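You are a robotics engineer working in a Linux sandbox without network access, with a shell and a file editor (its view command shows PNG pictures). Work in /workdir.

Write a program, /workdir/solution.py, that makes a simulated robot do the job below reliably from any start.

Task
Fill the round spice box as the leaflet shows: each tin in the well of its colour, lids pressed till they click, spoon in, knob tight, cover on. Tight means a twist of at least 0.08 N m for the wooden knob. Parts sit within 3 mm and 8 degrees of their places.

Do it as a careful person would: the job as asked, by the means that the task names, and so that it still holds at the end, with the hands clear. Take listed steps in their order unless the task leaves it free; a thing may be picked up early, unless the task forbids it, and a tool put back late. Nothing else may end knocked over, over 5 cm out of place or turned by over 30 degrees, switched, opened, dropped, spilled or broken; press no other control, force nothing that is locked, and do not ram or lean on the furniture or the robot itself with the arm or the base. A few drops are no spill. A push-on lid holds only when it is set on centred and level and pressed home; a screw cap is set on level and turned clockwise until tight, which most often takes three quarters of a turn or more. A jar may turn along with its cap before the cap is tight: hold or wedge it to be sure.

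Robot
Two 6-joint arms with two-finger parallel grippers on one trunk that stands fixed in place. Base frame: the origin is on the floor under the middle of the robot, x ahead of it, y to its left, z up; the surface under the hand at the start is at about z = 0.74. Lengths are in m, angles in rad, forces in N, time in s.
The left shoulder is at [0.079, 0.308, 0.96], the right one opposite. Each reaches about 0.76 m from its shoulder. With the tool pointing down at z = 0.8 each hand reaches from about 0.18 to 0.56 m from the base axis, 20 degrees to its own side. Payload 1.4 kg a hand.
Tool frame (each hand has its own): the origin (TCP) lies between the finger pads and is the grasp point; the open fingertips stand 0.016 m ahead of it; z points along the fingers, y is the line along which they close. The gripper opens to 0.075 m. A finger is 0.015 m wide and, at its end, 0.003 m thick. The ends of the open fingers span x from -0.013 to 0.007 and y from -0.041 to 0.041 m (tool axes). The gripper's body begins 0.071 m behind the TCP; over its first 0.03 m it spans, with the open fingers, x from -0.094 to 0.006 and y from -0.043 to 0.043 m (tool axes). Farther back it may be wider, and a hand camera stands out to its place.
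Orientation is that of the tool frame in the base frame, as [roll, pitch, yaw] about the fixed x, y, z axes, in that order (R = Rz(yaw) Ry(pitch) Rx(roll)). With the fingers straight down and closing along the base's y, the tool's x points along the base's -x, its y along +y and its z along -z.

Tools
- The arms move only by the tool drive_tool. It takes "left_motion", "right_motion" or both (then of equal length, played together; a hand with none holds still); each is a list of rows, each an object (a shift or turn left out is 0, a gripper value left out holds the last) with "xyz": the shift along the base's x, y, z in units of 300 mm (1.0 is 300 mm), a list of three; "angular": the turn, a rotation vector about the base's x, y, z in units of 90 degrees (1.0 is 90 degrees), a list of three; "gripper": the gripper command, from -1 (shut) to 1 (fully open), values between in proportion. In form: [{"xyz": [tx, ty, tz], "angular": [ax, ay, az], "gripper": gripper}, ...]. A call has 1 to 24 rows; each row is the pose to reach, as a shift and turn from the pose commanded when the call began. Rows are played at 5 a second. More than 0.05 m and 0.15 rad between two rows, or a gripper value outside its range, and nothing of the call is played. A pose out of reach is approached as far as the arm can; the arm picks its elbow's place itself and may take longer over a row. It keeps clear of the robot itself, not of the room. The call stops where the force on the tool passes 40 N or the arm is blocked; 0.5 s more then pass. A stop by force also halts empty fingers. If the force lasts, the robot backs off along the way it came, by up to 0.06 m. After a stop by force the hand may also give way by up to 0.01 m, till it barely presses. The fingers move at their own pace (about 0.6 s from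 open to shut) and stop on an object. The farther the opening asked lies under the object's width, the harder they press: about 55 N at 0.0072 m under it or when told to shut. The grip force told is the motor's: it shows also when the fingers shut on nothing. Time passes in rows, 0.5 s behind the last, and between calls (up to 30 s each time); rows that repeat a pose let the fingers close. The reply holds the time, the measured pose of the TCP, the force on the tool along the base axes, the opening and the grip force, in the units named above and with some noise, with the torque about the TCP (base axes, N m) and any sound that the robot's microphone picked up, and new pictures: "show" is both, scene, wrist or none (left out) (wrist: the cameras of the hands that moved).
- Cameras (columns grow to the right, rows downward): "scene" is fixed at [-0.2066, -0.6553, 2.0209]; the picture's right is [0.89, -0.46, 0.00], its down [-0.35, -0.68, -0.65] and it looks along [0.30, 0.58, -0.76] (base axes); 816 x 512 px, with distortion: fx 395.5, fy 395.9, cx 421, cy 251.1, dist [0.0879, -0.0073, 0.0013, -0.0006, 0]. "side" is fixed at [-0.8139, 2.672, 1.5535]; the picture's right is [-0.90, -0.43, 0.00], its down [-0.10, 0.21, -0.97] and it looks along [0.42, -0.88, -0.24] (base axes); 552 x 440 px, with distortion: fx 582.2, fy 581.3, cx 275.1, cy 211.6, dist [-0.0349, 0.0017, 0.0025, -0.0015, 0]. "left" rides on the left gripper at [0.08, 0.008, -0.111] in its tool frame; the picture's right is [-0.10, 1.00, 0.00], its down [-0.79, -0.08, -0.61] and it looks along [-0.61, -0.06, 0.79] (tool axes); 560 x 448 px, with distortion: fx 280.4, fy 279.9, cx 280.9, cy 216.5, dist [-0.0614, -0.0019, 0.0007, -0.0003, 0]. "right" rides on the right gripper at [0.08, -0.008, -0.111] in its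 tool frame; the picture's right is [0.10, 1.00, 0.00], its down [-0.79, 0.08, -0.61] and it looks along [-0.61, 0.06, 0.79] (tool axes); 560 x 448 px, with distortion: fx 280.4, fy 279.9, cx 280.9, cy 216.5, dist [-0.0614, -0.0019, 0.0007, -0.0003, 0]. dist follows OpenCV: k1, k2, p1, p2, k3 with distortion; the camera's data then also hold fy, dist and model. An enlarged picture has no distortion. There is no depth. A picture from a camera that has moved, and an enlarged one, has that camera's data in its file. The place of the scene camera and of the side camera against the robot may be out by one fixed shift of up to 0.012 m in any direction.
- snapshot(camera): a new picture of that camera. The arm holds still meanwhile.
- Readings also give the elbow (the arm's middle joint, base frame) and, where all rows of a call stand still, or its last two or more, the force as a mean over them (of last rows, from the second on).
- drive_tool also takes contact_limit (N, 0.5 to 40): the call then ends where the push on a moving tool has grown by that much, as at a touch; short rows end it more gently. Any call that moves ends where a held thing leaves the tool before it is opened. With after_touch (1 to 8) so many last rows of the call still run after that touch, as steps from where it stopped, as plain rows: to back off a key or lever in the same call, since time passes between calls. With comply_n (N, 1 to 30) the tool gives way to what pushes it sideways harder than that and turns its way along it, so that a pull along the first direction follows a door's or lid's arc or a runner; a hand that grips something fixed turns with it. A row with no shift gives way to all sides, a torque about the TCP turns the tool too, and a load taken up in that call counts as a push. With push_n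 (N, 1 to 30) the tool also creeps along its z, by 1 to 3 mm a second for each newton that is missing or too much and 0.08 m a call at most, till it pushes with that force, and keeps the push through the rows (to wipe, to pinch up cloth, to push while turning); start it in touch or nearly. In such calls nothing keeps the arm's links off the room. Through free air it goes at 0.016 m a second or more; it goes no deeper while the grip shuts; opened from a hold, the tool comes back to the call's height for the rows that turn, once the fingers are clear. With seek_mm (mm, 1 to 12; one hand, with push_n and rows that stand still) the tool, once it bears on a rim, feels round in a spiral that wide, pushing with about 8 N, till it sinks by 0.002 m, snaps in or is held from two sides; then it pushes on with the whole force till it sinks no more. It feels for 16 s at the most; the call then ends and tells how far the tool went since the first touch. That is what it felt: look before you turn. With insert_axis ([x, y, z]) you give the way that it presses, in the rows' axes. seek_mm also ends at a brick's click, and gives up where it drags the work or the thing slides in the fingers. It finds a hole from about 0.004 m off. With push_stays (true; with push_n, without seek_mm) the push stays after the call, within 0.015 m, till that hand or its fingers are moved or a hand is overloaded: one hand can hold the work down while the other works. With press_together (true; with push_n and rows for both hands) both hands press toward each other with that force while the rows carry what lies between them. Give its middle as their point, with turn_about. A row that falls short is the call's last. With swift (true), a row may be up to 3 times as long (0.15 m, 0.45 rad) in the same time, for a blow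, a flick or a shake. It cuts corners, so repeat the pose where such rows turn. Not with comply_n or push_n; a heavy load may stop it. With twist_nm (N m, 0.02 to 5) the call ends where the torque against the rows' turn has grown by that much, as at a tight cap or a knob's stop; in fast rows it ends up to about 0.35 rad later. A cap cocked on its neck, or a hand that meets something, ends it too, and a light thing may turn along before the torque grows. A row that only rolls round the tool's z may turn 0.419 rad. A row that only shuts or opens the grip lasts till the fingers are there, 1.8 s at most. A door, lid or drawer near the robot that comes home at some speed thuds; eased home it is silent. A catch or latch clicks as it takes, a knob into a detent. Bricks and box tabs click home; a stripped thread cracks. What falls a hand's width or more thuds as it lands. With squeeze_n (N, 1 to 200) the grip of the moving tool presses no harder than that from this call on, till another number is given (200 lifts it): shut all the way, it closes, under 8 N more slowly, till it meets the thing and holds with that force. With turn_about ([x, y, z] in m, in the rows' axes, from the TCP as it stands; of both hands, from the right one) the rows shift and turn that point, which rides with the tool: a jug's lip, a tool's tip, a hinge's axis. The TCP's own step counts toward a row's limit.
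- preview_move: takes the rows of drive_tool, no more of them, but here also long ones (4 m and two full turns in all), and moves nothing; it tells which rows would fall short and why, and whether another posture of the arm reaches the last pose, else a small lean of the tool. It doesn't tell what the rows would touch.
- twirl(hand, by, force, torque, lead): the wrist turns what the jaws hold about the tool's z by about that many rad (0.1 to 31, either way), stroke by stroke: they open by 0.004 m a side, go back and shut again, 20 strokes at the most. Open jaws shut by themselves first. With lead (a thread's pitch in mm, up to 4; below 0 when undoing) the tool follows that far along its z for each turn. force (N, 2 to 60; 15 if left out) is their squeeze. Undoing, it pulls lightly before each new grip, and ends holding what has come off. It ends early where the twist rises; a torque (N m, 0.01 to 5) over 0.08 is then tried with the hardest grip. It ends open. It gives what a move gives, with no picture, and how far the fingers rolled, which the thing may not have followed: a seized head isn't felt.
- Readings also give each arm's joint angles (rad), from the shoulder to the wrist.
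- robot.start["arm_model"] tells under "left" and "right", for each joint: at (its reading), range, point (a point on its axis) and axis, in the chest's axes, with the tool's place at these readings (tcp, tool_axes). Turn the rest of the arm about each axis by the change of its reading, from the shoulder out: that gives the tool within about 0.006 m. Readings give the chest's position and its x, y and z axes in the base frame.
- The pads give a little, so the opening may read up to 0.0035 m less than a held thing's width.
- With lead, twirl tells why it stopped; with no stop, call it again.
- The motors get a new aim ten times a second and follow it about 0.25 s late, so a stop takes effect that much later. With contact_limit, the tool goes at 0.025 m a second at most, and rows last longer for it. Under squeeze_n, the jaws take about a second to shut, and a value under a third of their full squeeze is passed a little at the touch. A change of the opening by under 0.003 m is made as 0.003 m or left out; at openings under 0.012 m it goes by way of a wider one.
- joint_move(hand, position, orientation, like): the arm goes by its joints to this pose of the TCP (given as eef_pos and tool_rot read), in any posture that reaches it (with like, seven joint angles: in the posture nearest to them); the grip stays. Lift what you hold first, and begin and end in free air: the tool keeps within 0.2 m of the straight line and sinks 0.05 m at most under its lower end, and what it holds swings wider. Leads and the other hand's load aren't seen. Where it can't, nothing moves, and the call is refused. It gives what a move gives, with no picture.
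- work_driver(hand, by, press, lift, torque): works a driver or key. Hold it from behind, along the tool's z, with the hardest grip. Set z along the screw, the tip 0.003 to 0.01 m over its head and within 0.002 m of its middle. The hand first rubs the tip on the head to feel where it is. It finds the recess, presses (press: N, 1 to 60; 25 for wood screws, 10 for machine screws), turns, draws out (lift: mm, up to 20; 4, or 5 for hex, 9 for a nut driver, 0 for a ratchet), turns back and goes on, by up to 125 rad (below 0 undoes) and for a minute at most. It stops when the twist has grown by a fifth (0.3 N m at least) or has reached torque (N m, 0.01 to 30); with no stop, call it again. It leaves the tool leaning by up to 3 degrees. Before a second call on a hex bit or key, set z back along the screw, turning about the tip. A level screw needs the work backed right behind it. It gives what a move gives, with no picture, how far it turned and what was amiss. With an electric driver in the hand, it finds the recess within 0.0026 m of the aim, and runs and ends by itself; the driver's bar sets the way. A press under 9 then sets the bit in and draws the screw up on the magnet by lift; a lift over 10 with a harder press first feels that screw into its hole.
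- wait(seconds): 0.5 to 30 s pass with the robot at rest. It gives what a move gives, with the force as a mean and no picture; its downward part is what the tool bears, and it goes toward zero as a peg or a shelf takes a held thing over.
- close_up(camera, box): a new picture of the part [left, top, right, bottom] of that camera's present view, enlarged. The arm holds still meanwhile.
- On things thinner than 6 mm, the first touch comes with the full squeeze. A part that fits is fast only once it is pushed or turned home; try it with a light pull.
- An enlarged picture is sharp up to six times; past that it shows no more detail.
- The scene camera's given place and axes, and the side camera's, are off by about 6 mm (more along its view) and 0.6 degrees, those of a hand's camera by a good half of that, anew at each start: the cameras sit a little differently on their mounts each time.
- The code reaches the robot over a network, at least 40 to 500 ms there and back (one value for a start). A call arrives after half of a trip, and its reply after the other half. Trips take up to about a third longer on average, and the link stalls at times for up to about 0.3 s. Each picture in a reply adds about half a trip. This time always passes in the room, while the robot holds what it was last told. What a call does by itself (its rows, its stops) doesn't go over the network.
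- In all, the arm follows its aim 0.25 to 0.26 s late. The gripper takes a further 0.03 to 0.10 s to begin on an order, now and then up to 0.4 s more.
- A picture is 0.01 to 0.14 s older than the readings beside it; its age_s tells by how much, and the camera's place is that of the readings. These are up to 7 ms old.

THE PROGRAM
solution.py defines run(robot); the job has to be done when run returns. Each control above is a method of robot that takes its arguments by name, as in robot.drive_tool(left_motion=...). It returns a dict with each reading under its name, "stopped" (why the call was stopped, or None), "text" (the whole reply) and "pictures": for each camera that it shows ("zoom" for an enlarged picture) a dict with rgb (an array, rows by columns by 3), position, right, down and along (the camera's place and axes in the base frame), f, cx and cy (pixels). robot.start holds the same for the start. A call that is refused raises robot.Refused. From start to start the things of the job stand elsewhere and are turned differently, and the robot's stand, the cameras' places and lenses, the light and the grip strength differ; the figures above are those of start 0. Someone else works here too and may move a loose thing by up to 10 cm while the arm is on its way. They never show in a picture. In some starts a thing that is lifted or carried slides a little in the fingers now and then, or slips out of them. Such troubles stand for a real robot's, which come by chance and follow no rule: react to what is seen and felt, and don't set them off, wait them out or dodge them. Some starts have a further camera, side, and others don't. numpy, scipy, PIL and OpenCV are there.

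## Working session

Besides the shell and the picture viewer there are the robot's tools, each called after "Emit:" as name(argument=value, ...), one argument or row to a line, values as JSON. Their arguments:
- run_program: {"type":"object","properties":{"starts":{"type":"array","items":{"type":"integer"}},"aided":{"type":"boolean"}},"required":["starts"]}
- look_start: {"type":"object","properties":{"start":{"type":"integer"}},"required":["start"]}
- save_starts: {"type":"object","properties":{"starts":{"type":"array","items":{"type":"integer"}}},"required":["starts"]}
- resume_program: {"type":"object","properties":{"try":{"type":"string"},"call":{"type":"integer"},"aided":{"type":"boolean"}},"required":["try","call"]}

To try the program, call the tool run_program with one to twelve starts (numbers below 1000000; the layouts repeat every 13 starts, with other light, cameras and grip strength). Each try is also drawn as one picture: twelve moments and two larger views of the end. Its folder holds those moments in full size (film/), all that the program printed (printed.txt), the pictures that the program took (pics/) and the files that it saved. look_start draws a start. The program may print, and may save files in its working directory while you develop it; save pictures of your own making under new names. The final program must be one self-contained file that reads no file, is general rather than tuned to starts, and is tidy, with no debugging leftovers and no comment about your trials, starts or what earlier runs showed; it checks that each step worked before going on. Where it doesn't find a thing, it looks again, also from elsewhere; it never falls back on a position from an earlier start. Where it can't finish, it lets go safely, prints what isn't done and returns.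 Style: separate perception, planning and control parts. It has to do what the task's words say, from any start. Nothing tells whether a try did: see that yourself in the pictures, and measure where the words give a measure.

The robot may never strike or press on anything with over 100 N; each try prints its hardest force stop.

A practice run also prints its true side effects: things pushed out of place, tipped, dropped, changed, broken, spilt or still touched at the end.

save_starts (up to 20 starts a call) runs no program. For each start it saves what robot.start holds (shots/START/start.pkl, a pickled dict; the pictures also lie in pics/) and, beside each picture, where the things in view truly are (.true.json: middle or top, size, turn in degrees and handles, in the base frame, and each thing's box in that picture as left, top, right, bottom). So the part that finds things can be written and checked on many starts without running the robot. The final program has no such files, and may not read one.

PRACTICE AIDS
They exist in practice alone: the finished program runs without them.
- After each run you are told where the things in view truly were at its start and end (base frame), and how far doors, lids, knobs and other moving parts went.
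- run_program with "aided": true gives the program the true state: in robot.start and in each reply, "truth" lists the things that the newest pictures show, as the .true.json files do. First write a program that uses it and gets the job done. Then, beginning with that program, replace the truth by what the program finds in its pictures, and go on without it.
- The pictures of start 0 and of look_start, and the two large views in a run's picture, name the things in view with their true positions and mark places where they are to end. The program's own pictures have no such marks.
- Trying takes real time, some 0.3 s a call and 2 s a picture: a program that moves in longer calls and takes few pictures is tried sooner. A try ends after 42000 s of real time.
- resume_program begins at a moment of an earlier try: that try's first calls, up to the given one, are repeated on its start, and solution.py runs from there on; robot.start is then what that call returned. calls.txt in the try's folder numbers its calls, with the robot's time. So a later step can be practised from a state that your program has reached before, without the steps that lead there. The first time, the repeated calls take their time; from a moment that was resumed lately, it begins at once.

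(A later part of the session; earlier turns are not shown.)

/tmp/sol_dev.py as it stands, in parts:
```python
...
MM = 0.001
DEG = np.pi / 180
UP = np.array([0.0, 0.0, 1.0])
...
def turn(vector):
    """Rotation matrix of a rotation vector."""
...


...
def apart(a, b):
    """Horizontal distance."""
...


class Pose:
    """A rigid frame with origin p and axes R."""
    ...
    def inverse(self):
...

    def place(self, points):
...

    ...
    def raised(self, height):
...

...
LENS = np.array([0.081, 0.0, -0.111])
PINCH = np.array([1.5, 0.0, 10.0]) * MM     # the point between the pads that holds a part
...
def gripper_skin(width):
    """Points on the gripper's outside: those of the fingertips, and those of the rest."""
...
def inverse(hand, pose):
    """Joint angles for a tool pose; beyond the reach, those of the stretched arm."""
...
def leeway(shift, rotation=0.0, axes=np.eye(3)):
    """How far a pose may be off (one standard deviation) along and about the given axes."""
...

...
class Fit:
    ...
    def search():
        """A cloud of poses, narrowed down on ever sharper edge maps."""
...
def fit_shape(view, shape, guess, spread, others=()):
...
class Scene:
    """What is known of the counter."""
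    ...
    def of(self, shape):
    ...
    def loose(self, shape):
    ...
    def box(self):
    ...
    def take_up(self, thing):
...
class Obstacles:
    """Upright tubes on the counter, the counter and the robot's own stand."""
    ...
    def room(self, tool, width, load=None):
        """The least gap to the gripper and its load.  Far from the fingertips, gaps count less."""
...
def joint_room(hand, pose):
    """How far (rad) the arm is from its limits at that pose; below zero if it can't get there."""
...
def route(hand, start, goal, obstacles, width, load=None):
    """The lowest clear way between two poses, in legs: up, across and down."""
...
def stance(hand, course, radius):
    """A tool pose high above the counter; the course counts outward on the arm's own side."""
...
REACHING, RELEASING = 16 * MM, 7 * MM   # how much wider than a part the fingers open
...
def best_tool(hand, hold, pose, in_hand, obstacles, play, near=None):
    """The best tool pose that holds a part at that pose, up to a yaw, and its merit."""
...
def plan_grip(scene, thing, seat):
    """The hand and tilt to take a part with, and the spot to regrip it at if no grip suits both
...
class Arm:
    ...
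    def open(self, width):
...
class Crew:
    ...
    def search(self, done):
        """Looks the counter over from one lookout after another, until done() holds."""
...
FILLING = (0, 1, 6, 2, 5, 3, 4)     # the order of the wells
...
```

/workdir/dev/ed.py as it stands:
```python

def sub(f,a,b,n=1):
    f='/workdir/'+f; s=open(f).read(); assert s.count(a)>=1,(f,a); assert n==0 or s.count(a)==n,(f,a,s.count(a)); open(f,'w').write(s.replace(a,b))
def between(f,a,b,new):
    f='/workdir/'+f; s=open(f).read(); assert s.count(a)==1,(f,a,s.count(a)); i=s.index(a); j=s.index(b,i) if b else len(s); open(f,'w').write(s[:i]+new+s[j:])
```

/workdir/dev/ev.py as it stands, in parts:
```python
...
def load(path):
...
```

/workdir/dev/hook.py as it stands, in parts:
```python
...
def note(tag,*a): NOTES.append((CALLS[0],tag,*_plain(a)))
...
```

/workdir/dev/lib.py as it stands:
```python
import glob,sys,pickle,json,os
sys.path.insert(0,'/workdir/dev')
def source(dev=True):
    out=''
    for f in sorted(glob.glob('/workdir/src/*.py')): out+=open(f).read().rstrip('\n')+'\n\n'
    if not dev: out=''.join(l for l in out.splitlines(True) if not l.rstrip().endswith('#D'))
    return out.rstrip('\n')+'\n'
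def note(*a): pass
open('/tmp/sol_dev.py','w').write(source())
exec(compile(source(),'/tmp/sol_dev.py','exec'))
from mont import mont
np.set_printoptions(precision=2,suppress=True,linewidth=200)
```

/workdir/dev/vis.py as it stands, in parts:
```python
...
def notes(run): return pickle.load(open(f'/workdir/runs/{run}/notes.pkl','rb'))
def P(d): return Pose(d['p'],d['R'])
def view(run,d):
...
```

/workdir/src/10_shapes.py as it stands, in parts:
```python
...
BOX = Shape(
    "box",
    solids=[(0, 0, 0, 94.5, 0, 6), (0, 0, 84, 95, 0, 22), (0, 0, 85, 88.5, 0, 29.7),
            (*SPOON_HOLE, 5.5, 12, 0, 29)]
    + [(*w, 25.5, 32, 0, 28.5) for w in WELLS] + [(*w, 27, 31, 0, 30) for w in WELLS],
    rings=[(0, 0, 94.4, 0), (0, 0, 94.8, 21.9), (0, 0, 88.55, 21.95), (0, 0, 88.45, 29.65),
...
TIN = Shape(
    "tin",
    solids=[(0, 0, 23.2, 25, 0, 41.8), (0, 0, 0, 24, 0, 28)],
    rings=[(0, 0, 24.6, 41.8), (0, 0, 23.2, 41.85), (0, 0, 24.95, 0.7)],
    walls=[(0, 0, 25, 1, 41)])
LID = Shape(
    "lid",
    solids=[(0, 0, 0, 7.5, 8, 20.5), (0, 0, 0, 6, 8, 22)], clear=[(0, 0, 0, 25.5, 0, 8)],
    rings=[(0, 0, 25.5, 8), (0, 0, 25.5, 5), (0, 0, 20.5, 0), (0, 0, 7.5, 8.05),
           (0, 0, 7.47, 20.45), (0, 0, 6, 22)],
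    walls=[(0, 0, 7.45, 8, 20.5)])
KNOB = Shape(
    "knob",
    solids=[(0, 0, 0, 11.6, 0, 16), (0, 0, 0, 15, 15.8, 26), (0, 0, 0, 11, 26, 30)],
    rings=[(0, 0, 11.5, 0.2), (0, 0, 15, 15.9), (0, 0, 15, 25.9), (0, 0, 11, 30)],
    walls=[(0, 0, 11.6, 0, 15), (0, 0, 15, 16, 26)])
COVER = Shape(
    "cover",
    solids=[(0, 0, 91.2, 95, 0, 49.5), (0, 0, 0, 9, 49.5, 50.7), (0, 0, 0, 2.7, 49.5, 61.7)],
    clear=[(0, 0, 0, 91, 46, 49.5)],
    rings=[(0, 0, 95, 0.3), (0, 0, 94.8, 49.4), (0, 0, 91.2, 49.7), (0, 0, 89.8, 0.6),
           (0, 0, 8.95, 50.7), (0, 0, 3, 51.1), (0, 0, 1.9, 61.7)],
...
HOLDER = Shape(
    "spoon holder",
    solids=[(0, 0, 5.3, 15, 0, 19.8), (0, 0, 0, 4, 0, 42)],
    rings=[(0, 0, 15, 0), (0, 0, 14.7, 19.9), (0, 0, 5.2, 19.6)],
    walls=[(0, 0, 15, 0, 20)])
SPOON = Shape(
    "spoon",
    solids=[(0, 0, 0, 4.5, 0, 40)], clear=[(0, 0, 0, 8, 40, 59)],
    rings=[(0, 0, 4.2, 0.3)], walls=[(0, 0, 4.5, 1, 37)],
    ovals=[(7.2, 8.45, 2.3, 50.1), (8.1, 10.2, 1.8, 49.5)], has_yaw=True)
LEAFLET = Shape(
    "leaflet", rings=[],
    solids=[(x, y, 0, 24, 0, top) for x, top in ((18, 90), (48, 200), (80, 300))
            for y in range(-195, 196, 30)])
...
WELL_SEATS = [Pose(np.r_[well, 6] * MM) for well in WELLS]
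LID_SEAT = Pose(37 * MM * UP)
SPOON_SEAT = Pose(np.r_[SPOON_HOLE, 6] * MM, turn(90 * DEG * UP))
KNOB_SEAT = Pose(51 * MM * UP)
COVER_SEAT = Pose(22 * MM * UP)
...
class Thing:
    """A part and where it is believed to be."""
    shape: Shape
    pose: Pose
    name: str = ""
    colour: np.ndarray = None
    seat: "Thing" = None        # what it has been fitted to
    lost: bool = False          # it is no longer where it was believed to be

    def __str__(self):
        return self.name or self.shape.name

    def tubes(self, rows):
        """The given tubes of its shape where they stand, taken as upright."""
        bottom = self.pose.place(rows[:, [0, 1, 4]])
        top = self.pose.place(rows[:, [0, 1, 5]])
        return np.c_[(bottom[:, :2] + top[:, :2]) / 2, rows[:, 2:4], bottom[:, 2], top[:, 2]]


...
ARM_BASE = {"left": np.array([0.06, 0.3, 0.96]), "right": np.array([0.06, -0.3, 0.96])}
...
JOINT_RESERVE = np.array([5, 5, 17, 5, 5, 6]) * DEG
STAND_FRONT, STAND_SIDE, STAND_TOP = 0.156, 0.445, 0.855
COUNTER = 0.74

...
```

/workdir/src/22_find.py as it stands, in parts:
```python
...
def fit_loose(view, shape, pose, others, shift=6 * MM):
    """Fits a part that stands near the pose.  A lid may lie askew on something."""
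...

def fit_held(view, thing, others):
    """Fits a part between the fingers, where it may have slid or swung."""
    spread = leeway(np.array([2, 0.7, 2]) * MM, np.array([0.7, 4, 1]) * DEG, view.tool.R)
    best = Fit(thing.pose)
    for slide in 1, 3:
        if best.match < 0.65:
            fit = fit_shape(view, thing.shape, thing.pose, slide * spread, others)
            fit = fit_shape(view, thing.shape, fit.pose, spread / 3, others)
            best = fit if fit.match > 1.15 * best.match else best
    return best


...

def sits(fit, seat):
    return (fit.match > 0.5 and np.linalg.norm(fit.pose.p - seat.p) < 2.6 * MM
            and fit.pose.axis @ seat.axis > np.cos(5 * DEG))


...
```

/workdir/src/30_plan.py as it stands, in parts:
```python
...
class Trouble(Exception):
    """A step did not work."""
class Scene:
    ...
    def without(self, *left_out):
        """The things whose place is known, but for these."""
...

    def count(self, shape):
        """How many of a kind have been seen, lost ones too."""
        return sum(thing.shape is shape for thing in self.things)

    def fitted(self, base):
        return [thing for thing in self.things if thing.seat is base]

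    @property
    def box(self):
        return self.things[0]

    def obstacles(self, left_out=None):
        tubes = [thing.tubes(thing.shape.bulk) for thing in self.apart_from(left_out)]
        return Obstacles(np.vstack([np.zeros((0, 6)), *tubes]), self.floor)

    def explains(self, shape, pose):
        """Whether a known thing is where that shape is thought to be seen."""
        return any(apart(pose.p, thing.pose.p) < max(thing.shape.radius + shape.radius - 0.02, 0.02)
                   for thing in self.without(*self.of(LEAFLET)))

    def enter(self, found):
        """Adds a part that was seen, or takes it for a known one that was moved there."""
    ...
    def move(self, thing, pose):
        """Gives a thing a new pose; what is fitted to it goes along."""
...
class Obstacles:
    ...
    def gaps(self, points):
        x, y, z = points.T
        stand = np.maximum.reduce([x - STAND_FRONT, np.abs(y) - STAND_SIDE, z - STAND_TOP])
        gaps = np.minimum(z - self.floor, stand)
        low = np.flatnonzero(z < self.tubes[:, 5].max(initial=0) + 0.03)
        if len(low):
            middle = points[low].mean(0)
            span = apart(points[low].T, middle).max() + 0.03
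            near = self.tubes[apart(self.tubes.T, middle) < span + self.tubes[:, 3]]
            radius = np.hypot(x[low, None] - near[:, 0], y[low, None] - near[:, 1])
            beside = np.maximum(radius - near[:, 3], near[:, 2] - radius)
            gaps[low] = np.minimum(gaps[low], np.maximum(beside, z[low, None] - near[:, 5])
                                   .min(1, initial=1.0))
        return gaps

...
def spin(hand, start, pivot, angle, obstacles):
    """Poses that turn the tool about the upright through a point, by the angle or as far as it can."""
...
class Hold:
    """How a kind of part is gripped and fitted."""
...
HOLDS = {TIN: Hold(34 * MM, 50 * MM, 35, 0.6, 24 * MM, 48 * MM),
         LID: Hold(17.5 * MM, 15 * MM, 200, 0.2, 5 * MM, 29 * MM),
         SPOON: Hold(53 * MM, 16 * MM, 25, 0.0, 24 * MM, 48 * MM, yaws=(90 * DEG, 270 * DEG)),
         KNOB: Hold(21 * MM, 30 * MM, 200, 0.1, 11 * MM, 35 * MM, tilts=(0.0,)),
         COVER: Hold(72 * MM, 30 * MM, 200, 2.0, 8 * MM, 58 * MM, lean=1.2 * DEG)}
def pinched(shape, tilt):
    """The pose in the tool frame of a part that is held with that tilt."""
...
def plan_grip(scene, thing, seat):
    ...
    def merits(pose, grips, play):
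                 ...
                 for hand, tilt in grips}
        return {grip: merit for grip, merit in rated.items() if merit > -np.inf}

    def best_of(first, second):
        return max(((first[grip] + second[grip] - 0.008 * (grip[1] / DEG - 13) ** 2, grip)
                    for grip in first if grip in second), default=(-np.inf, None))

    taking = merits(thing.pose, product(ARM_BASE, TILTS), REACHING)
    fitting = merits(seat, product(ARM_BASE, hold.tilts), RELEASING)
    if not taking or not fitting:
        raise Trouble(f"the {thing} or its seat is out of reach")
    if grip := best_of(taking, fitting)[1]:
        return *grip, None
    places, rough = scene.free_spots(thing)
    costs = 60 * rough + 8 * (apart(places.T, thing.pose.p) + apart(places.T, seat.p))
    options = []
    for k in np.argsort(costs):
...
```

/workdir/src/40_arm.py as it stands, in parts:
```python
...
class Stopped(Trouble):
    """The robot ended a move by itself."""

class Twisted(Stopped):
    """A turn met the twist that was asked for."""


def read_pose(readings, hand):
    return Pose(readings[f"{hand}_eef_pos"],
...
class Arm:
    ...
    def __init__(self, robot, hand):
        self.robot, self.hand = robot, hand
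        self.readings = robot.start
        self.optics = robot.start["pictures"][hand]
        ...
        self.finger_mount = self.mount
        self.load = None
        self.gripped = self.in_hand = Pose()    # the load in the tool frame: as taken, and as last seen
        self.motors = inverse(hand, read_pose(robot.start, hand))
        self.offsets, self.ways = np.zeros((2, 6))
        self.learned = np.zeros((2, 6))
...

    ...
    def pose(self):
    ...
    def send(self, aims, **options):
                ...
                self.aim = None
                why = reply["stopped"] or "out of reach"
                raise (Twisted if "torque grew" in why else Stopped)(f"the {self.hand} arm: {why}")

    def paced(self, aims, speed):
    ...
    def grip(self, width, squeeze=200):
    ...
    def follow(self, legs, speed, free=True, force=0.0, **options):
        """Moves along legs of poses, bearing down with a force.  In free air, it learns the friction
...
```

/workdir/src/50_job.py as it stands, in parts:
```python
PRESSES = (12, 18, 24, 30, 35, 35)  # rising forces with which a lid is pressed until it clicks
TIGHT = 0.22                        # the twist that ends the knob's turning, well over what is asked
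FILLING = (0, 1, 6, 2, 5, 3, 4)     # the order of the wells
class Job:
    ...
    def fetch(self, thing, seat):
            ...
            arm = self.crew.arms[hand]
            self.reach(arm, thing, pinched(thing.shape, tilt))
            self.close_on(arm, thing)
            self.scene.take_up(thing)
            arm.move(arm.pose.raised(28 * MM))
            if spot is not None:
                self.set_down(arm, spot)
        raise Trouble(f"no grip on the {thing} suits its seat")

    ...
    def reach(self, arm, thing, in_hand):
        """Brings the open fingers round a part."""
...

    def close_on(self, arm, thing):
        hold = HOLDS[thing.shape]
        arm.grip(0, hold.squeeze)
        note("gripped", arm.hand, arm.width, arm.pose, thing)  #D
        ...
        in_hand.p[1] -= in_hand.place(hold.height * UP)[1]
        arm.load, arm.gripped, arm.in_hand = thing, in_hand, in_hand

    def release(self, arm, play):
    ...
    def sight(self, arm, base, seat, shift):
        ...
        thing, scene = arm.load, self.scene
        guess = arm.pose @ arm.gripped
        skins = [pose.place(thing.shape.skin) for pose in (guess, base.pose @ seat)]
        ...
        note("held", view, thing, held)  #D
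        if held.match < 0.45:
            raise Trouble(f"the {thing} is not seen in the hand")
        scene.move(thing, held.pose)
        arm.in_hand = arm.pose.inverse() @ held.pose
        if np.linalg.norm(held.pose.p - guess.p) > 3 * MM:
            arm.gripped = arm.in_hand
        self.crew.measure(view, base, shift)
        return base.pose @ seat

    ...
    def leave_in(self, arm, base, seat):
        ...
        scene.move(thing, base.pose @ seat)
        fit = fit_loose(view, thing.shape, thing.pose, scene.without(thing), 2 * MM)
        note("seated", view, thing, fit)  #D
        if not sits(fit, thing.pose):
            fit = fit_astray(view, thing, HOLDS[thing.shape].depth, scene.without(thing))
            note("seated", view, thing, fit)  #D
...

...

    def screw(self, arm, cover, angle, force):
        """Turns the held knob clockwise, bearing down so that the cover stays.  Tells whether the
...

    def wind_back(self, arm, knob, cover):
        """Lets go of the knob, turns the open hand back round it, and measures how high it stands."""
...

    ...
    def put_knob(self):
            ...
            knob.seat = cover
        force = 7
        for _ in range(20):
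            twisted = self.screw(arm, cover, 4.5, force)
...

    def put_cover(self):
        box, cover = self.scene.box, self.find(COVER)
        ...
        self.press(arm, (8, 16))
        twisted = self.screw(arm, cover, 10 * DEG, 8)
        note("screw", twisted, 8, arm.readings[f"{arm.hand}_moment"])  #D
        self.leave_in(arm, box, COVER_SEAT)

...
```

```bash
cd /workdir && cat > /tmp/b.py <<'E'
import sys,re; sys.path.insert(0,'/workdir/dev')
from vis import *
D=pickle.load(open('runs/020_start1/body.pkl','rb')); ok=[];bad=[]
import collections; why=collections.Counter()
for x,y,tilt,az,poses,text in D:
    m=re.search(r'fall short: row ([\d, ]+) \((row \d+: [^;]*)',text); rows=[int(k)-1 for k in m.group(1).split(',')] if m else []
    if m: why[m.group(2).split(': ')[1]]+=1
    ps=[Pose(*p) for p in poses]
    for k,p in enumerate(ps):
        if joint_room('left',p)<-3*DEG: continue
        if rows and k>rows[0]: break
        if k in rows:
            if 'body' in text and k>0: bad.append((p,float(re.search(r'short by ([\d.]+)',text).group(1))))
        else: ok.append(p)
print(why,len(ok),len(bad))
ob=Obstacles(np.zeros((0,6)),0.7)
r_ok=np.array([ob.room(p,31*MM) for p in ok]); r_bad=np.array([ob.room(p,31*MM) for p,_ in bad])
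print('bad room',np.percentile(r_bad,[0,25,50,75,90,100])/MM,'ok',np.percentile(r_ok,[0,1,5,25])/MM)
for (p,s),r in zip(bad,r_bad):
    if r>-6*MM: print(p.place(PINCH).round(3),'room %.0f short %.0f'%(r/MM,s/MM),'cam',p.place(LENS).round(3),'palm',p.place((-0.094,0,-0.085)).round(3),(inverse('left',p)/DEG).round())
pickle.dump(([(p.p,p.R) for p in ok],[(p.p,p.R,s) for p,s in bad]),open('/tmp/body.pkl','wb'))
E
python /tmp/b.py | cut -c1-170 | head -50
```

```text
Counter({"the arm would meet the robot's body": 150, 'joint 4 at its end (1 is at the shoulder)': 43}) 3476 150
bad room [-29.26  -2.21   4.91  12.21  18.71  53.49] ok [-21.15  -1.15  14.34  36.8 ]
[0.19 0.27 0.86] room 9 short 8 cam [0.19 0.26 1.  ] palm [0.2 0.4 0.9] [ 33.  -4. 148.  55.  24. -49.]
[0.22 0.44 0.8 ] room 7 short 7 cam [0.12 0.51 0.88] palm [0.26 0.41 0.92] [ 48.  -1. 147.  31.  22.  83.]
[0.25 0.07 0.76] room 12 short 8 cam [0.34 0.15 0.84] palm [0.21 0.04 0.88] [-45.  24. 127.  31.  22.  96.]
[ 0.19 -0.04  0.84] room 10 short 16 cam [0.09 0.03 0.91] palm [ 0.23 -0.07  0.97] [-73.  15. 120.  22. -16. -32.]
[0.18 0.26 0.86] room 10 short 12 cam [0.13 0.29 0.99] palm [0.27 0.2  0.94] [-23.  -6. 139.  57.  -2.  10.]
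[0.19 0.45 0.82] room 3 short 17 cam [0.07 0.48 0.89] palm [0.23 0.44 0.95] [ 61. -11. 151.  32.  27.  73.]
[0.19 0.12 0.86] room 7 short 6 cam [0.22 0.14 1.  ] palm [0.09 0.05 0.92] [-80.   5. 133.  50. -18.  67.]
[0.21 0.33 0.8 ] room 12 short 14 cam [0.17 0.26 0.92] palm [0.26 0.41 0.9 ] [ 22.  -3. 150.  33.  -0. -39.]
[0.18 0.08 0.86] room 1 short 5 cam [0.19 0.16 0.98] palm [ 0.16 -0.01  0.95] [-68.   8. 122.  50.  -0.  34.]
[0.17 0.06 0.86] room -2 short 7 cam [0.21 0.11 0.99] palm [ 0.1  -0.02  0.94] [-79.  14. 118.  54.  -8.  53.]
[0.17 0.34 0.86] room 3 short 10 cam [0.17 0.34 1.  ] palm [0.28 0.27 0.9 ] [ -8.  10. 134.  63. -12.  22.]
[0.17 0.   0.86] room -3 short 8 cam [0.19 0.03 1.  ] palm [ 0.09 -0.09  0.92] [-84.  32.  95.  66. -15.  46.]
[0.17 0.49 0.8 ] room 4 short 7 cam [0.06 0.56 0.87] palm [0.2  0.46 0.93] [ 71.   7. 140.  42.  27. 108.]
[0.21 0.01 0.8 ] room 9 short 5 cam [0.13 0.07 0.9 ] palm [ 0.27 -0.03  0.92] [-62.  20. 122.  25.  -6. -25.]
[0.17 0.47 0.8 ] room -5 short 17 cam [0.22 0.38 0.9 ] palm [0.13 0.53 0.92] [ 58.  -3. 148.  27. -13. -62.]
[ 0.17 -0.01  0.86] room -1 short 7 cam [ 0.07 -0.06  0.96] palm [0.23 0.03 0.98] [ -71.   17.  109.   57.  -15. -102.]
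[0.17 0.06 0.86] room -2 short 6 cam [0.2  0.11 0.99] palm [ 0.13 -0.04  0.94] [-75.  19. 111.  58.  -6.  38.]
[0.17 0.09 0.86] room -0 short 6 cam [0.24 0.15 0.97] palm [0.11 0.04 0.97] [-67.  -1. 131.  48.   8.  74.]
[ 0.27 -0.05  0.8 ] room -5 short 15 cam [ 0.32 -0.02  0.93] palm [ 0.17 -0.09  0.88] [-70.  39.  94.  47. -10.  85.]
[ 0.23 -0.02  0.82] room -0 short 8 cam [0.28 0.   0.95] palm [ 0.13 -0.07  0.9 ] [-74.  30. 105.  47. -10.  82.]
[0.17 0.13 0.86] room 9 short 4 cam [0.06 0.11 0.94] palm [0.23 0.14 0.98] [-63. -13. 141.  45. -21. -72.]
[0.19 0.13 0.8 ] room 6 short 11 cam [0.1  0.1  0.91] palm [0.27 0.16 0.91] [-46.   2. 144.  31.  -7. -65.]
[0.19 0.27 0.86] room 24 short 17 cam [0.14 0.29 0.99] palm [0.3  0.24 0.94] [-14.  -4. 137.  57.  -1.   3.]
[0.21 0.2  0.82] room 16 short 5 cam [0.21 0.26 0.95] palm [0.22 0.09 0.9 ] [-48.   7. 137.  44.  -6.  39.]
[0.17 0.14 0.86] room 0 short 6 cam [0.27 0.17 0.96] palm [0.1  0.12 0.98] [-56. -11. 139.  56.  14. 105.]
[0.17 0.06 0.86] room 4 short 7 cam [0.06 0.08 0.96] palm [0.23 0.05 0.98] [-66.   1. 128.  42. -12. -54.]
[0.2  0.01 0.86] room 22 short 6 cam [0.2  0.06 0.99] palm [ 0.2  -0.1   0.94] [-69.  34.  89.  67.  -4.  23.]
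[0.2  0.42 0.86] room 21 short 5 cam [0.19 0.34 0.98] palm [0.21 0.51 0.95] [ 48.  -6. 136.  50.  -0. -34.]
[0.18 0.23 0.88] room 19 short 20 cam [0.11 0.26 1.  ] palm [0.27 0.19 0.97] [-30. -16. 139.  57.  -0.  -6.]
[0.19 0.06 0.84] room 5 short 22 cam [0.28 0.11 0.94] palm [0.13 0.04 0.96] [-61.   7. 127.  47.  15.  94.]
[ 0.17 -0.01  0.84] room 9 short 21 cam [ 0.16 -0.01  0.98] palm [0.3  0.   0.88] [-51.  39.  94.  65.  24. -50.]
[0.2  0.1  0.84] room 0 short 15 cam [0.23 0.12 0.98] palm [0.1  0.05 0.9 ] [-78.   8. 135.  42. -19.  76.]
[0.19 0.44 0.84] room 11 short 4 cam [0.07 0.48 0.92] palm [0.24 0.43 0.96] [ 55. -15. 147.  40.  21.  71.]
[0.2  0.35 0.86] room 16 short 7 cam [0.2  0.31 1.  ] palm [0.19 0.47 0.92] [ 49.  -2. 140.  57.  14. -42.]
[0.19 0.34 0.86] room 24 short 8 cam [0.13 0.33 0.99] palm [0.3  0.35 0.94] [ 13.  -4. 137.  56.  -1.   8.]
[ 0.17 -0.03  0.86] room 1 short 6 cam [ 0.23 -0.02  0.99] palm [ 0.06 -0.04  0.94] [-84.  21. 108.  52. -10.  86.]
[0.24 0.   0.8 ] room 4 short 11 cam [0.3  0.06 0.92] palm [ 0.17 -0.06  0.9 ] [-65.  30. 107.  43.  -0.  72.]
[0.18 0.24 0.9 ] room 39 short 9 cam [0.1  0.26 1.02] palm [0.27 0.21 0.99] [-25. -20. 137.  63.  -0.  -7.]
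[0.17 0.16 0.86] room -3 short 9 cam [0.07 0.08 0.93] palm [0.2  0.19 0.99] [ -66.  -12.  141.   60.  -27. -110.]
[0.2  0.07 0.84] room 14 short 4 cam [ 0.11 -0.01  0.92] palm [0.24 0.11 0.96] [ -63.    9.  125.   52.  -21. -106.]
[0.21 0.09 0.82] room 16 short 17 cam [0.19 0.14 0.95] palm [ 0.24 -0.02  0.9 ] [-59.  26. 112.  52.  -2.  13.]
[0.17 0.07 0.86] room -3 short 8 cam [0.21 0.19 0.93] palm [0.15 0.03 0.99] [-57.  -8. 139.  32.  22.  50.]
[0.2  0.43 0.86] room 13 short 6 cam [0.24 0.35 0.97] palm [0.15 0.5  0.97] [ 50. -13. 141.  50.  -8. -71.]
[0.18 0.08 0.86] room 10 short 7 cam [0.09 0.13 0.96] palm [0.24 0.05 0.98] [-61.  -3. 133.  38.  -8. -32.]
[ 0.21 -0.02  0.84] room 8 short 11 cam [0.24 0.03 0.97] palm [ 0.15 -0.12  0.92] [-74.  36.  90.  61.  -7.  46.]
[0.19 0.16 0.86] room 13 short 7 cam [0.15 0.21 0.99] palm [0.25 0.08 0.94] [-49.   7. 126.  57.  -1.   4.]
[0.22 0.38 0.8 ] room 3 short 21 cam [0.15 0.48 0.87] palm [0.24 0.34 0.93] [ 39.  -5. 152.  36.  28.  96.]
[0.18 0.09 0.86] room 9 short 9 cam [0.07 0.04 0.94] palm [0.23 0.11 0.98] [-66.  -2. 132.  50. -22. -89.]
```

```bash
cd /workdir && cat > /tmp/b2.py <<'E'
import sys,re; sys.path.insert(0,'/workdir/dev')
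from vis import *
ok,bad=pickle.load(open('/tmp/body.pkl','rb'))
skin=gripper_skin(0.075); less=0.09*np.maximum(0,-10*MM-skin[:,2])
OK=np.array([Pose(p,R).place(skin) for p,R in ok if p[2]<0.92]); BAD=np.array([Pose(p,R).place(skin) for p,R,s in bad])
def room(X,front,top,side,r,rnd):
    x,y,z=np.moveaxis(X,-1,0); d=np.stack([x-front,np.abs(y)-side,z-top]); 
    stand=np.linalg.norm(np.maximum(d,0),axis=0)+np.minimum(d.max(0),0) if rnd else d.max(0)
    col=np.hypot(x-0.06,np.abs(y)-0.3)-r
    return (np.minimum(stand,col)-less).min(1)
res=[]
for front,top,r in product((0.156,0.162,0.168,0.174),(0.855,0.862,0.869,0.876),(0.04,0.05,0.06,0.07)):
    a,b=room(OK[::2],front,top,0.45,r,0),room(BAD,front,top,0.45,r,0)
    res.append(((b>0).sum(),(b>4*MM).sum(),(a<0).sum(),front,top,r,b.max()/MM))
for r in sorted(res,key=lambda r:r[0]*4+r[2])[:8]: print(np.array(r))
best=sorted(res,key=lambda r:r[0]*4+r[2])[0]
b=room(BAD,best[3],best[4],0.45,best[5],0)
for (p,R,s),r in zip(bad,b):
    p=Pose(p,R)
    if r>2*MM: print(p.place(PINCH).round(3),'room %.0f short %.0f'%(r/MM,s/MM),'cam',p.place(LENS).round(3),'palm',p.place((-0.094,0,-0.085)).round(3),(inverse('left',p)/DEG).round())
E
python /tmp/b2.py | cut -c1-170 | head -30
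```

```text
[ 2.    0.   71.    0.16  0.86  0.06  1.38]
[ 2.    0.   79.    0.16  0.86  0.07  1.38]
[ 0.    0.   92.    0.17  0.85  0.06 -0.82]
[ 8.    3.   61.    0.16  0.86  0.05  8.07]
[12.    0.   51.    0.16  0.85  0.06  1.81]
[  0.     0.   100.     0.17   0.85   0.07  -0.82]
[11.    8.   58.    0.16  0.86  0.04 17.27]
[ 5.    3.   83.    0.17  0.85  0.05  8.07]
```

```bash
cd /workdir && cat > /tmp/e.py <<'E'
import sys; sys.path.insert(0,'/workdir/dev')
from ed import *
f='src/10_shapes.py'
sub(f,"STAND_FRONT, STAND_SIDE, STAND_TOP = 0.156, 0.445, 0.855\n","STAND_FRONT, STAND_SIDE, STAND_TOP, POST = 0.166, 0.45, 0.86, 0.063     # with the berth they need\n")
sub(f,'''    lost: bool = False          # it is no longer where it was believed to be
''','''    lost: bool = False          # it is no longer where it was believed to be
    bad_grips: tuple = ()       # hands and tilts with which it could not be reached
''')
f='src/30_plan.py'
sub(f,'''        gaps = np.minimum(z - self.floor, stand)
''','''        posts = apart((x, np.abs(y)), ARM_BASE["left"]) - POST
        gaps = np.minimum.reduce([z - self.floor, stand, posts])
''')
sub(f,'''    fitting = merits(seat,''','''    taking = {grip: merit - 8 * thing.bad_grips.count(grip) for grip, merit in taking.items()}
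    fitting = merits(seat,''')
sub(f,"KNOB: Hold(21 * MM, 30 * MM, 200,","KNOB: Hold(21 * MM, 30 * MM, 30,")
f='src/22_find.py'
between(f,'def fit_held(','def sits(','''def fit_nearest(view, thing, searches, others):
    """Fits a part by ever wider searches, each a guess and its leeway, until a fit is good.  A later
    one has to be clearly better, for it is easily drawn to the bolder edges of something else."""
    best = Fit(thing.pose)
    for guess, spread in searches:
        if best.match < 0.7:
            fit = fit_shape(view, thing.shape, guess, spread, others)
            fit = fit_shape(view, thing.shape, fit.pose, spread / 3, others)
            best = fit if fit.match > 1.15 * best.match else best
    return best


def fit_held(view, thing, others):
    """Fits a part between the fingers, where it may have slid or swung."""
    spread = leeway(np.array([2, 1, 2]) * MM, np.array([1, 4, 1]) * DEG, view.tool.R)
    return fit_nearest(view, thing, [(thing.pose, k * spread) for k in (0.3, 1, 2.5)], others)


def fit_seated(view, thing, depth, others):
    """Fits a part in its seat of that depth, or stuck on its way in."""
    searches = [(thing.pose.raised(share * depth), leeway(size * MM, 1.5 * size * DEG))
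                for share, size in ((0, 0.7), (0, 2), (0.5, 4), (1, 4))]
    return fit_nearest(view, thing, searches, others)


''')
sub(f,"(fit.match > 0.5 and np.linalg.norm(fit.pose.p - seat.p) < 2.6 * MM","(fit.match > 0.45 and np.linalg.norm(fit.pose.p - seat.p) < 2.8 * MM")
f='src/40_arm.py'
sub(f,'''class Twisted(Stopped):
    """A turn met the twist that was asked for."""


''','')
sub(f,"        self.load = None\n        self.gripped = self.in_hand = Pose()    # the load in the tool frame: as taken, and as last seen\n","        self.load, self.in_hand = None, Pose()\n")
sub(f,'''                why = reply["stopped"] or "out of reach"
                raise (Twisted if "torque grew" in why else Stopped)(f"the {self.hand} arm: {why}")
''','''                raise Stopped(f"the {self.hand} arm: {reply['stopped'] or 'out of reach'}")
''')
sub(f,'''    @property
    def is_empty''','''    @property
    def twist(self):
        """The torque that is felt against a clockwise turn, with the joints' friction."""
        return self.readings[f"{self.hand}_moment"][2]

    @property
    def is_empty''')
f='src/50_job.py'
sub(f,"TIGHT = 0.22                        # the twist that ends the knob's turning, well over what is asked","TIGHT = 0.14                        # twist beyond that of the loose knob, well over what is asked")
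sub(f,'''            self.reach(arm, thing, pinched(thing.shape, tilt))
            self.close_on(arm, thing)
            self.scene.take_up''','''            try:
                self.reach(arm, thing, pinched(thing.shape, tilt))
            except Stopped:
                thing.bad_grips += (hand, tilt),
                raise
            self.close_on(arm, thing)
            self.scene.take_up''')
sub(f,'''    def close_on(self, arm, thing):
        hold = HOLDS[thing.shape]
        arm.grip(0, hold.squeeze)''','''    def close_on(self, arm, thing, effort=1.0):
        hold = HOLDS[thing.shape]
        arm.grip(0, effort * hold.squeeze)''')
sub(f,"        arm.load, arm.gripped, arm.in_hand = thing, in_hand, in_hand\n","        arm.load, arm.in_hand = thing, in_hand\n")
sub(f,"guess = arm.pose @ arm.gripped","guess = arm.pose @ arm.in_hand")
sub(f,'''        if np.linalg.norm(held.pose.p - guess.p) > 3 * MM:
            arm.gripped = arm.in_hand
''','')
sub(f,"        if held.match < 0.45:\n","        if held.match < 0.42:\n")
between(f,"        fit = fit_loose(view, thing.shape, thing.pose, scene.without(thing), 2 * MM)","        if not sits(fit, thing.pose):\n            scene.move(thing, fit.pose)",'''        fit = fit_seated(view, thing, HOLDS[thing.shape].depth, scene.without(thing))
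        note("seated", view, thing, fit)  #D
''')
between(f,"    def screw(","    def wind_back(",'''    def screw(self, arm, cover, angle, force, parts):
        """Turns the held knob clockwise, bearing down so that the cover stays.  Yields the twist
        after each part of the stroke."""
        stroke = spin(arm.hand, arm.pose, arm.pose.place(arm.in_hand.p), -angle,
                      self.scene.obstacles(cover))
        ends = np.linspace(0, len(stroke) - 1, parts + 1).round().astype(int)
        for first, last in zip(ends, ends[1:]):
            if last > first:
                arm.follow([stroke[first:last + 1]], 0.14, False, force)
                note("screw", force, arm.twist)  #D
                yield arm.twist

''')
between(f,"        force = 7\n","    def put_cover",'''        loose, strained, effort = [[0.1], [0.1], [0.1]], 0, 1.0
        for _ in range(20):
            twists = []
            for twist, usual in zip(self.screw(arm, cover, 4.5, 7 * effort, 3), loose):
                twists.append(twist)
                strained = strained + 1 if twist > np.median(usual) + TIGHT else 0
                if strained >= 2:
                    break
            height = self.wind_back(arm, knob, cover)
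            if strained >= 2 and height < MM:
                return arm.move(arm.pose.raised(28 * MM))
            if height > 0.5 * MM:
                strained = 0
                for twist, usual in zip(twists, loose):
                    usual.append(twist)
            elif height < -0.2 * MM:
                effort = min(effort + 0.2, 1.8)
            self.close_on(arm, knob, effort)
        raise Trouble("the knob does not get tight")

''')
sub(f,'''        twisted = self.screw(arm, cover, 10 * DEG, 8)
        note("screw", twisted, 8, arm.readings[f"{arm.hand}_moment"])  #D
''','''        next(self.screw(arm, cover, 8 * DEG, 5, 1), None)
''')
E
python /tmp/e.py; cat > /tmp/t.py <<'E'
import sys; sys.path.insert(0,'/workdir/dev')
from vis import *
for run in ('019_start0','019_start1'):
    prev=None
    for n in notes(run):
        if n[1]=='held' and n[3]['shape']=='lid':
            v=view(run,n[2])
            if n[4]['match']<0.6:
                t=Thing(LID,v.tool@prev); f=fit_held(v,t,[]); print(run,n[0],'%.2f -> %.2f'%(n[4]['match'],f.match),(f.pose.p-t.pose.p)/MM)
            else: prev=v.tool.inverse()@P(n[4])
    for n in notes(run):
        if n[1] in('inspect','seated') and n[3]['shape']=='spoon':
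            v=view(run,n[2]); e=(v.pose.p-n[3]['p']); print(n[1],'toward camera %.2f of %.0f'%((n[4]['p']-n[3]['p'])@e/np.linalg.norm(e)/MM,np.linalg.norm(e)/MM))
E
python /tmp/t.py; python dev/log.py 019_start0 455 480 held,dipped,lowered,gripped | cut -c1-120
```

```text
019_start0 297 0.42 -> 0.75 [ 0.    0.03 -0.01]
019_start0 305 0.37 -> 0.73 [-0.02  0.01  0.04]
019_start0 321 0.37 -> 0.80 [0.   0.02 0.05]
019_start0 329 0.39 -> 0.73 [ 0.09 -0.07 -0.01]
019_start0 440 0.38 -> 0.78 [-0.03  0.02 -0.02]
inspect toward camera 0.62 of 213
seated toward camera 1.42 of 206
019_start1 276 0.48 -> 0.75 [-0.03 -0.04  0.01]
019_start1 278 0.38 -> 0.78 [-0.03 -0.03  0.02]
019_start1 282 0.35 -> 0.80 [ 0.   -0.05  0.01]
019_start1 301 0.34 -> 0.76 [-0.09  0.    0.06]
460 gripped right w 14.8 pinch at [ 0.5 -2.1 52.9] q [-12.  36.  95.  41.  -1. -11.]
463 held spoon m 0.78 n 88 d [-1.8 -0.7  0.5] lean [-0.5  2.2]
466 held spoon m 0.82 n 90 d [-2.   2.2  2.7] lean [ 0.8 -0.9]
468 held spoon m 0.79 n 90 d [-3.9  0.7  0.7] lean [2.5 2.1]
470 held spoon m 0.86 n 91 d [-0.3 -0.   0.4] lean [2.4 1.9]
472 held spoon m 0.79 n 88 d [-0.2 -0.   0.5] lean [2.5 1.5]
474 held spoon m 0.81 n 89 d [-0.2  0.   0.4] lean [2.5 1.7]
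475 dipped [-0.4  1.1 20.1]
```

```bash
cd /workdir && python - <<'E'
import sys; sys.path.insert(0,'/workdir/dev')
from ed import *
sub('src/10_shapes.py',"walls=[(0, 0, 4.5, 1, 37)],\n    ovals=[(7.2, 8.45, 2.3, 50.1), (8.1, 10.2, 1.8, 49.5)]","walls=[(0, 0, 4.53, 1, 37)],\n    ovals=[(7.25, 8.5, 2.3, 50.1), (8.16, 10.25, 1.8, 49.5)]")
E
cat > dev/plans.py <<'E'
import sys; sys.path.insert(0,'/workdir/dev')
from vis import *
import lib
def build(k):
    T=[]
    for c in ('scene','left','right','side'):
        try:
            for t in json.load(open(f'/workdir/shots/{k}/pics/000_{c}.true.json'))['things']:
                if not any(t['name']==u['name'] and np.allclose(t['centre'],u['centre'],atol=0.003) for u in T): T.append(t)
        except FileNotFoundError: pass
    s=Scene(); b=[t for t in T if t['name'].startswith('round')][0]
    s.things=[Thing(BOX,Pose((*b['centre'][:2],COUNTER),turn((b['yaw']+90)*DEG*UP)))]
    s.things.append(Thing(LEAFLET,Pose(s.box.pose.p+(0.19,0,0))))
    for t in T:
        sh={'tin':TIN,'lid':LID,'cover':COVER,'knob':KNOB,'spoon':HOLDER}.get(t['name'].split()[-1])
        if sh: s.things.append(Thing(sh,Pose((*t['centre'][:2],t['foot_top_z'][0])),t['name'].split()[0] if sh is TIN else ''))
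    return s
lib.roughness=lambda views,places: np.where((places[:,0]>0.2)&(np.abs(places[:,1])<0.6),0.05,1)
def trial(s,thing,base,seat,out):
    for _ in range(3):
        try:
            hand,tilt,spot=plan_grip(s,thing,base.pose@seat); hold=HOLDS[thing.shape]; ih=pinched(thing.shape,tilt); ob=s.obstacles(thing); ob.floor=min(ob.floor,thing.pose.p[2])
            m,g=best_tool(hand,hold,thing.pose,ih,ob,REACHING)
            route(hand,stance(hand,45*DEG,0.22),g.raised(max(64*MM-hold.height,32*MM)),s.obstacles(),hold.width+REACHING)
            m2,t=best_tool(hand,hold,spot or base.pose@seat,ih,ob,RELEASING)
            route(hand,g.raised(0.028),t.raised(0.018 if spot else hold.hover),ob,hold.width,ih.place(thing.shape.skin))
            if spot or tilt<0 or min(m,m2)<4 or thing.shape in (COVER,KNOB): out.append(f'{thing}({thing.pose.p[0]:.2f},{thing.pose.p[1]:.2f}){hand[0]}{tilt/DEG:.0f}{"R" if spot else ""}[{m:.0f},{m2:.0f}]')
            if thing.shape is KNOB:
                p=(base.pose@seat).p; a=spin(hand,t,p,4.5,s.obstacles(base)); out.append('stroke %d'%(5*len(spin(hand,a[-1],p,-4.5,s.obstacles(base)))))
            s.take_up(thing)
            if spot is None: break
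            s.move(thing,spot)
        except Trouble as e: out.append(f'!!{thing}{thing.pose.p[:2]} {e}'); break
    s.move(thing,base.pose@seat); thing.seat=base
for k in map(int,sys.argv[1:]):
    s=build(k); out=[]; box=s.box
    names=['turmeric','mint','cumin','mustard','coriander','chili','salt']
    for w in FILLING:
        t=[t for t in s.loose(TIN) if t.name==names[w]]
        if t: trial(s,t[0],box,WELL_SEATS[w],out)
        else: s.things.append(Thing(TIN,box.pose@WELL_SEATS[w],seat=box))
    for w in FILLING:
        if s.loose(LID): trial(s,min(s.loose(LID),key=lambda t:apart(t.pose.p,box.pose.p)),box,WELL_SEATS[w]@LID_SEAT,out)
    if s.of(HOLDER):
        sp=Thing(SPOON,Pose(s.of(HOLDER)[0].pose.p,SPOON_SEAT.R),seat=s.of(HOLDER)[0]); s.things.append(sp); trial(s,sp,box,SPOON_SEAT,out)
    c=s.of(COVER)[0]
    if not s.of(KNOB): s.things.append(Thing(KNOB,Pose((0.3,-0.5,COUNTER))))
    trial(s,s.of(KNOB)[0],c,KNOB_SEAT,out); trial(s,c,box,COVER_SEAT,out)
    print(k,' '.join(out),flush=True)
E
(timeout 560 python dev/plans.py 0 1 2 3 4 5 6 > /tmp/p1.txt 2>&1 &  timeout 560 python dev/plans.py 7 8 9 10 11 12 > /tmp/p2.txt 2>&1; wait); cat /tmp/p1.txt /tmp/p2.txt | cut -c1-520
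```

```text
0 cumin(0.64,0.58)l40R[13,14] coriander(0.63,0.30)l34[14,3] knob(0.30,-0.50)r0[14,14] stroke 240 cover(0.48,-0.24)r15[14,14]
1 lid(0.18,0.30)l-30[12,11] knob(0.30,-0.50)r0[14,14] stroke 240 cover(0.43,-0.29)r15[14,14]
2 mint(0.56,0.15)l15R[13,14] salt(0.60,0.40)l22R[14,14] chili(0.47,0.25)l15R[14,14] coriander(0.64,0.18)l34[14,3] knob(0.30,-0.50)r0[14,6] stroke 20 cover(0.58,-0.34)r22[14,14]
3 chili(0.65,0.24)l34[14,3] coriander(0.55,0.11)l34[14,3] knob(0.30,-0.50)r0[14,14] stroke 240 cover(0.48,-0.39)r15[14,14]
4 knob(0.30,-0.50)r0[14,14] stroke 235 cover(0.47,-0.23)r15[14,14]
5 coriander(0.23,0.18)l8[12,1] knob(0.30,-0.50)r0[14,14] stroke 235 cover(0.46,-0.22)r22[14,14]
6 knob(0.30,-0.50)r0[14,14] stroke 240 cover(0.46,-0.36)r15[14,14]
7 coriander(0.73,0.33)l51R[12,14] coriander(0.59,0.32)l34[14,3] knob(0.30,-0.50)r0[14,12] stroke 235 cover(0.52,-0.23)r34[14,14]
8 coriander(0.55,0.53)l34[14,3] lid(0.70,0.30)l40R[13,14] !!lid[0.78 0.32] the lid or its seat is out of reach knob(0.30,-0.50)r0[14,11] stroke 95 cover(0.53,-0.24)r22[14,14]
9 !!cumin[0.74 0.34] the cumin or its seat is out of reach chili(0.65,0.57)l46R[13,14] coriander(0.60,0.28)l34[14,3] knob(0.30,-0.50)r0[14,13] stroke 235 cover(0.48,-0.16)r34[14,14]
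10 !!salt[0.68 0.27] no clear way for the left arm lid(0.19,-0.22)r-10[14,11] knob(0.30,-0.50)r0[14,14] stroke 235 cover(0.42,-0.36)r15[14,14]
11 mint(0.70,0.25)l40R[12,14] coriander(0.38,0.36)l15[14,-1] knob(0.30,-0.50)r0[14,14] stroke 235 cover(0.46,-0.30)r15[14,14]
12 coriander(0.37,0.16)r34[14,3] knob(0.30,-0.50)r0[14,14] stroke 240 cover(0.43,-0.33)r15[14,14]
```

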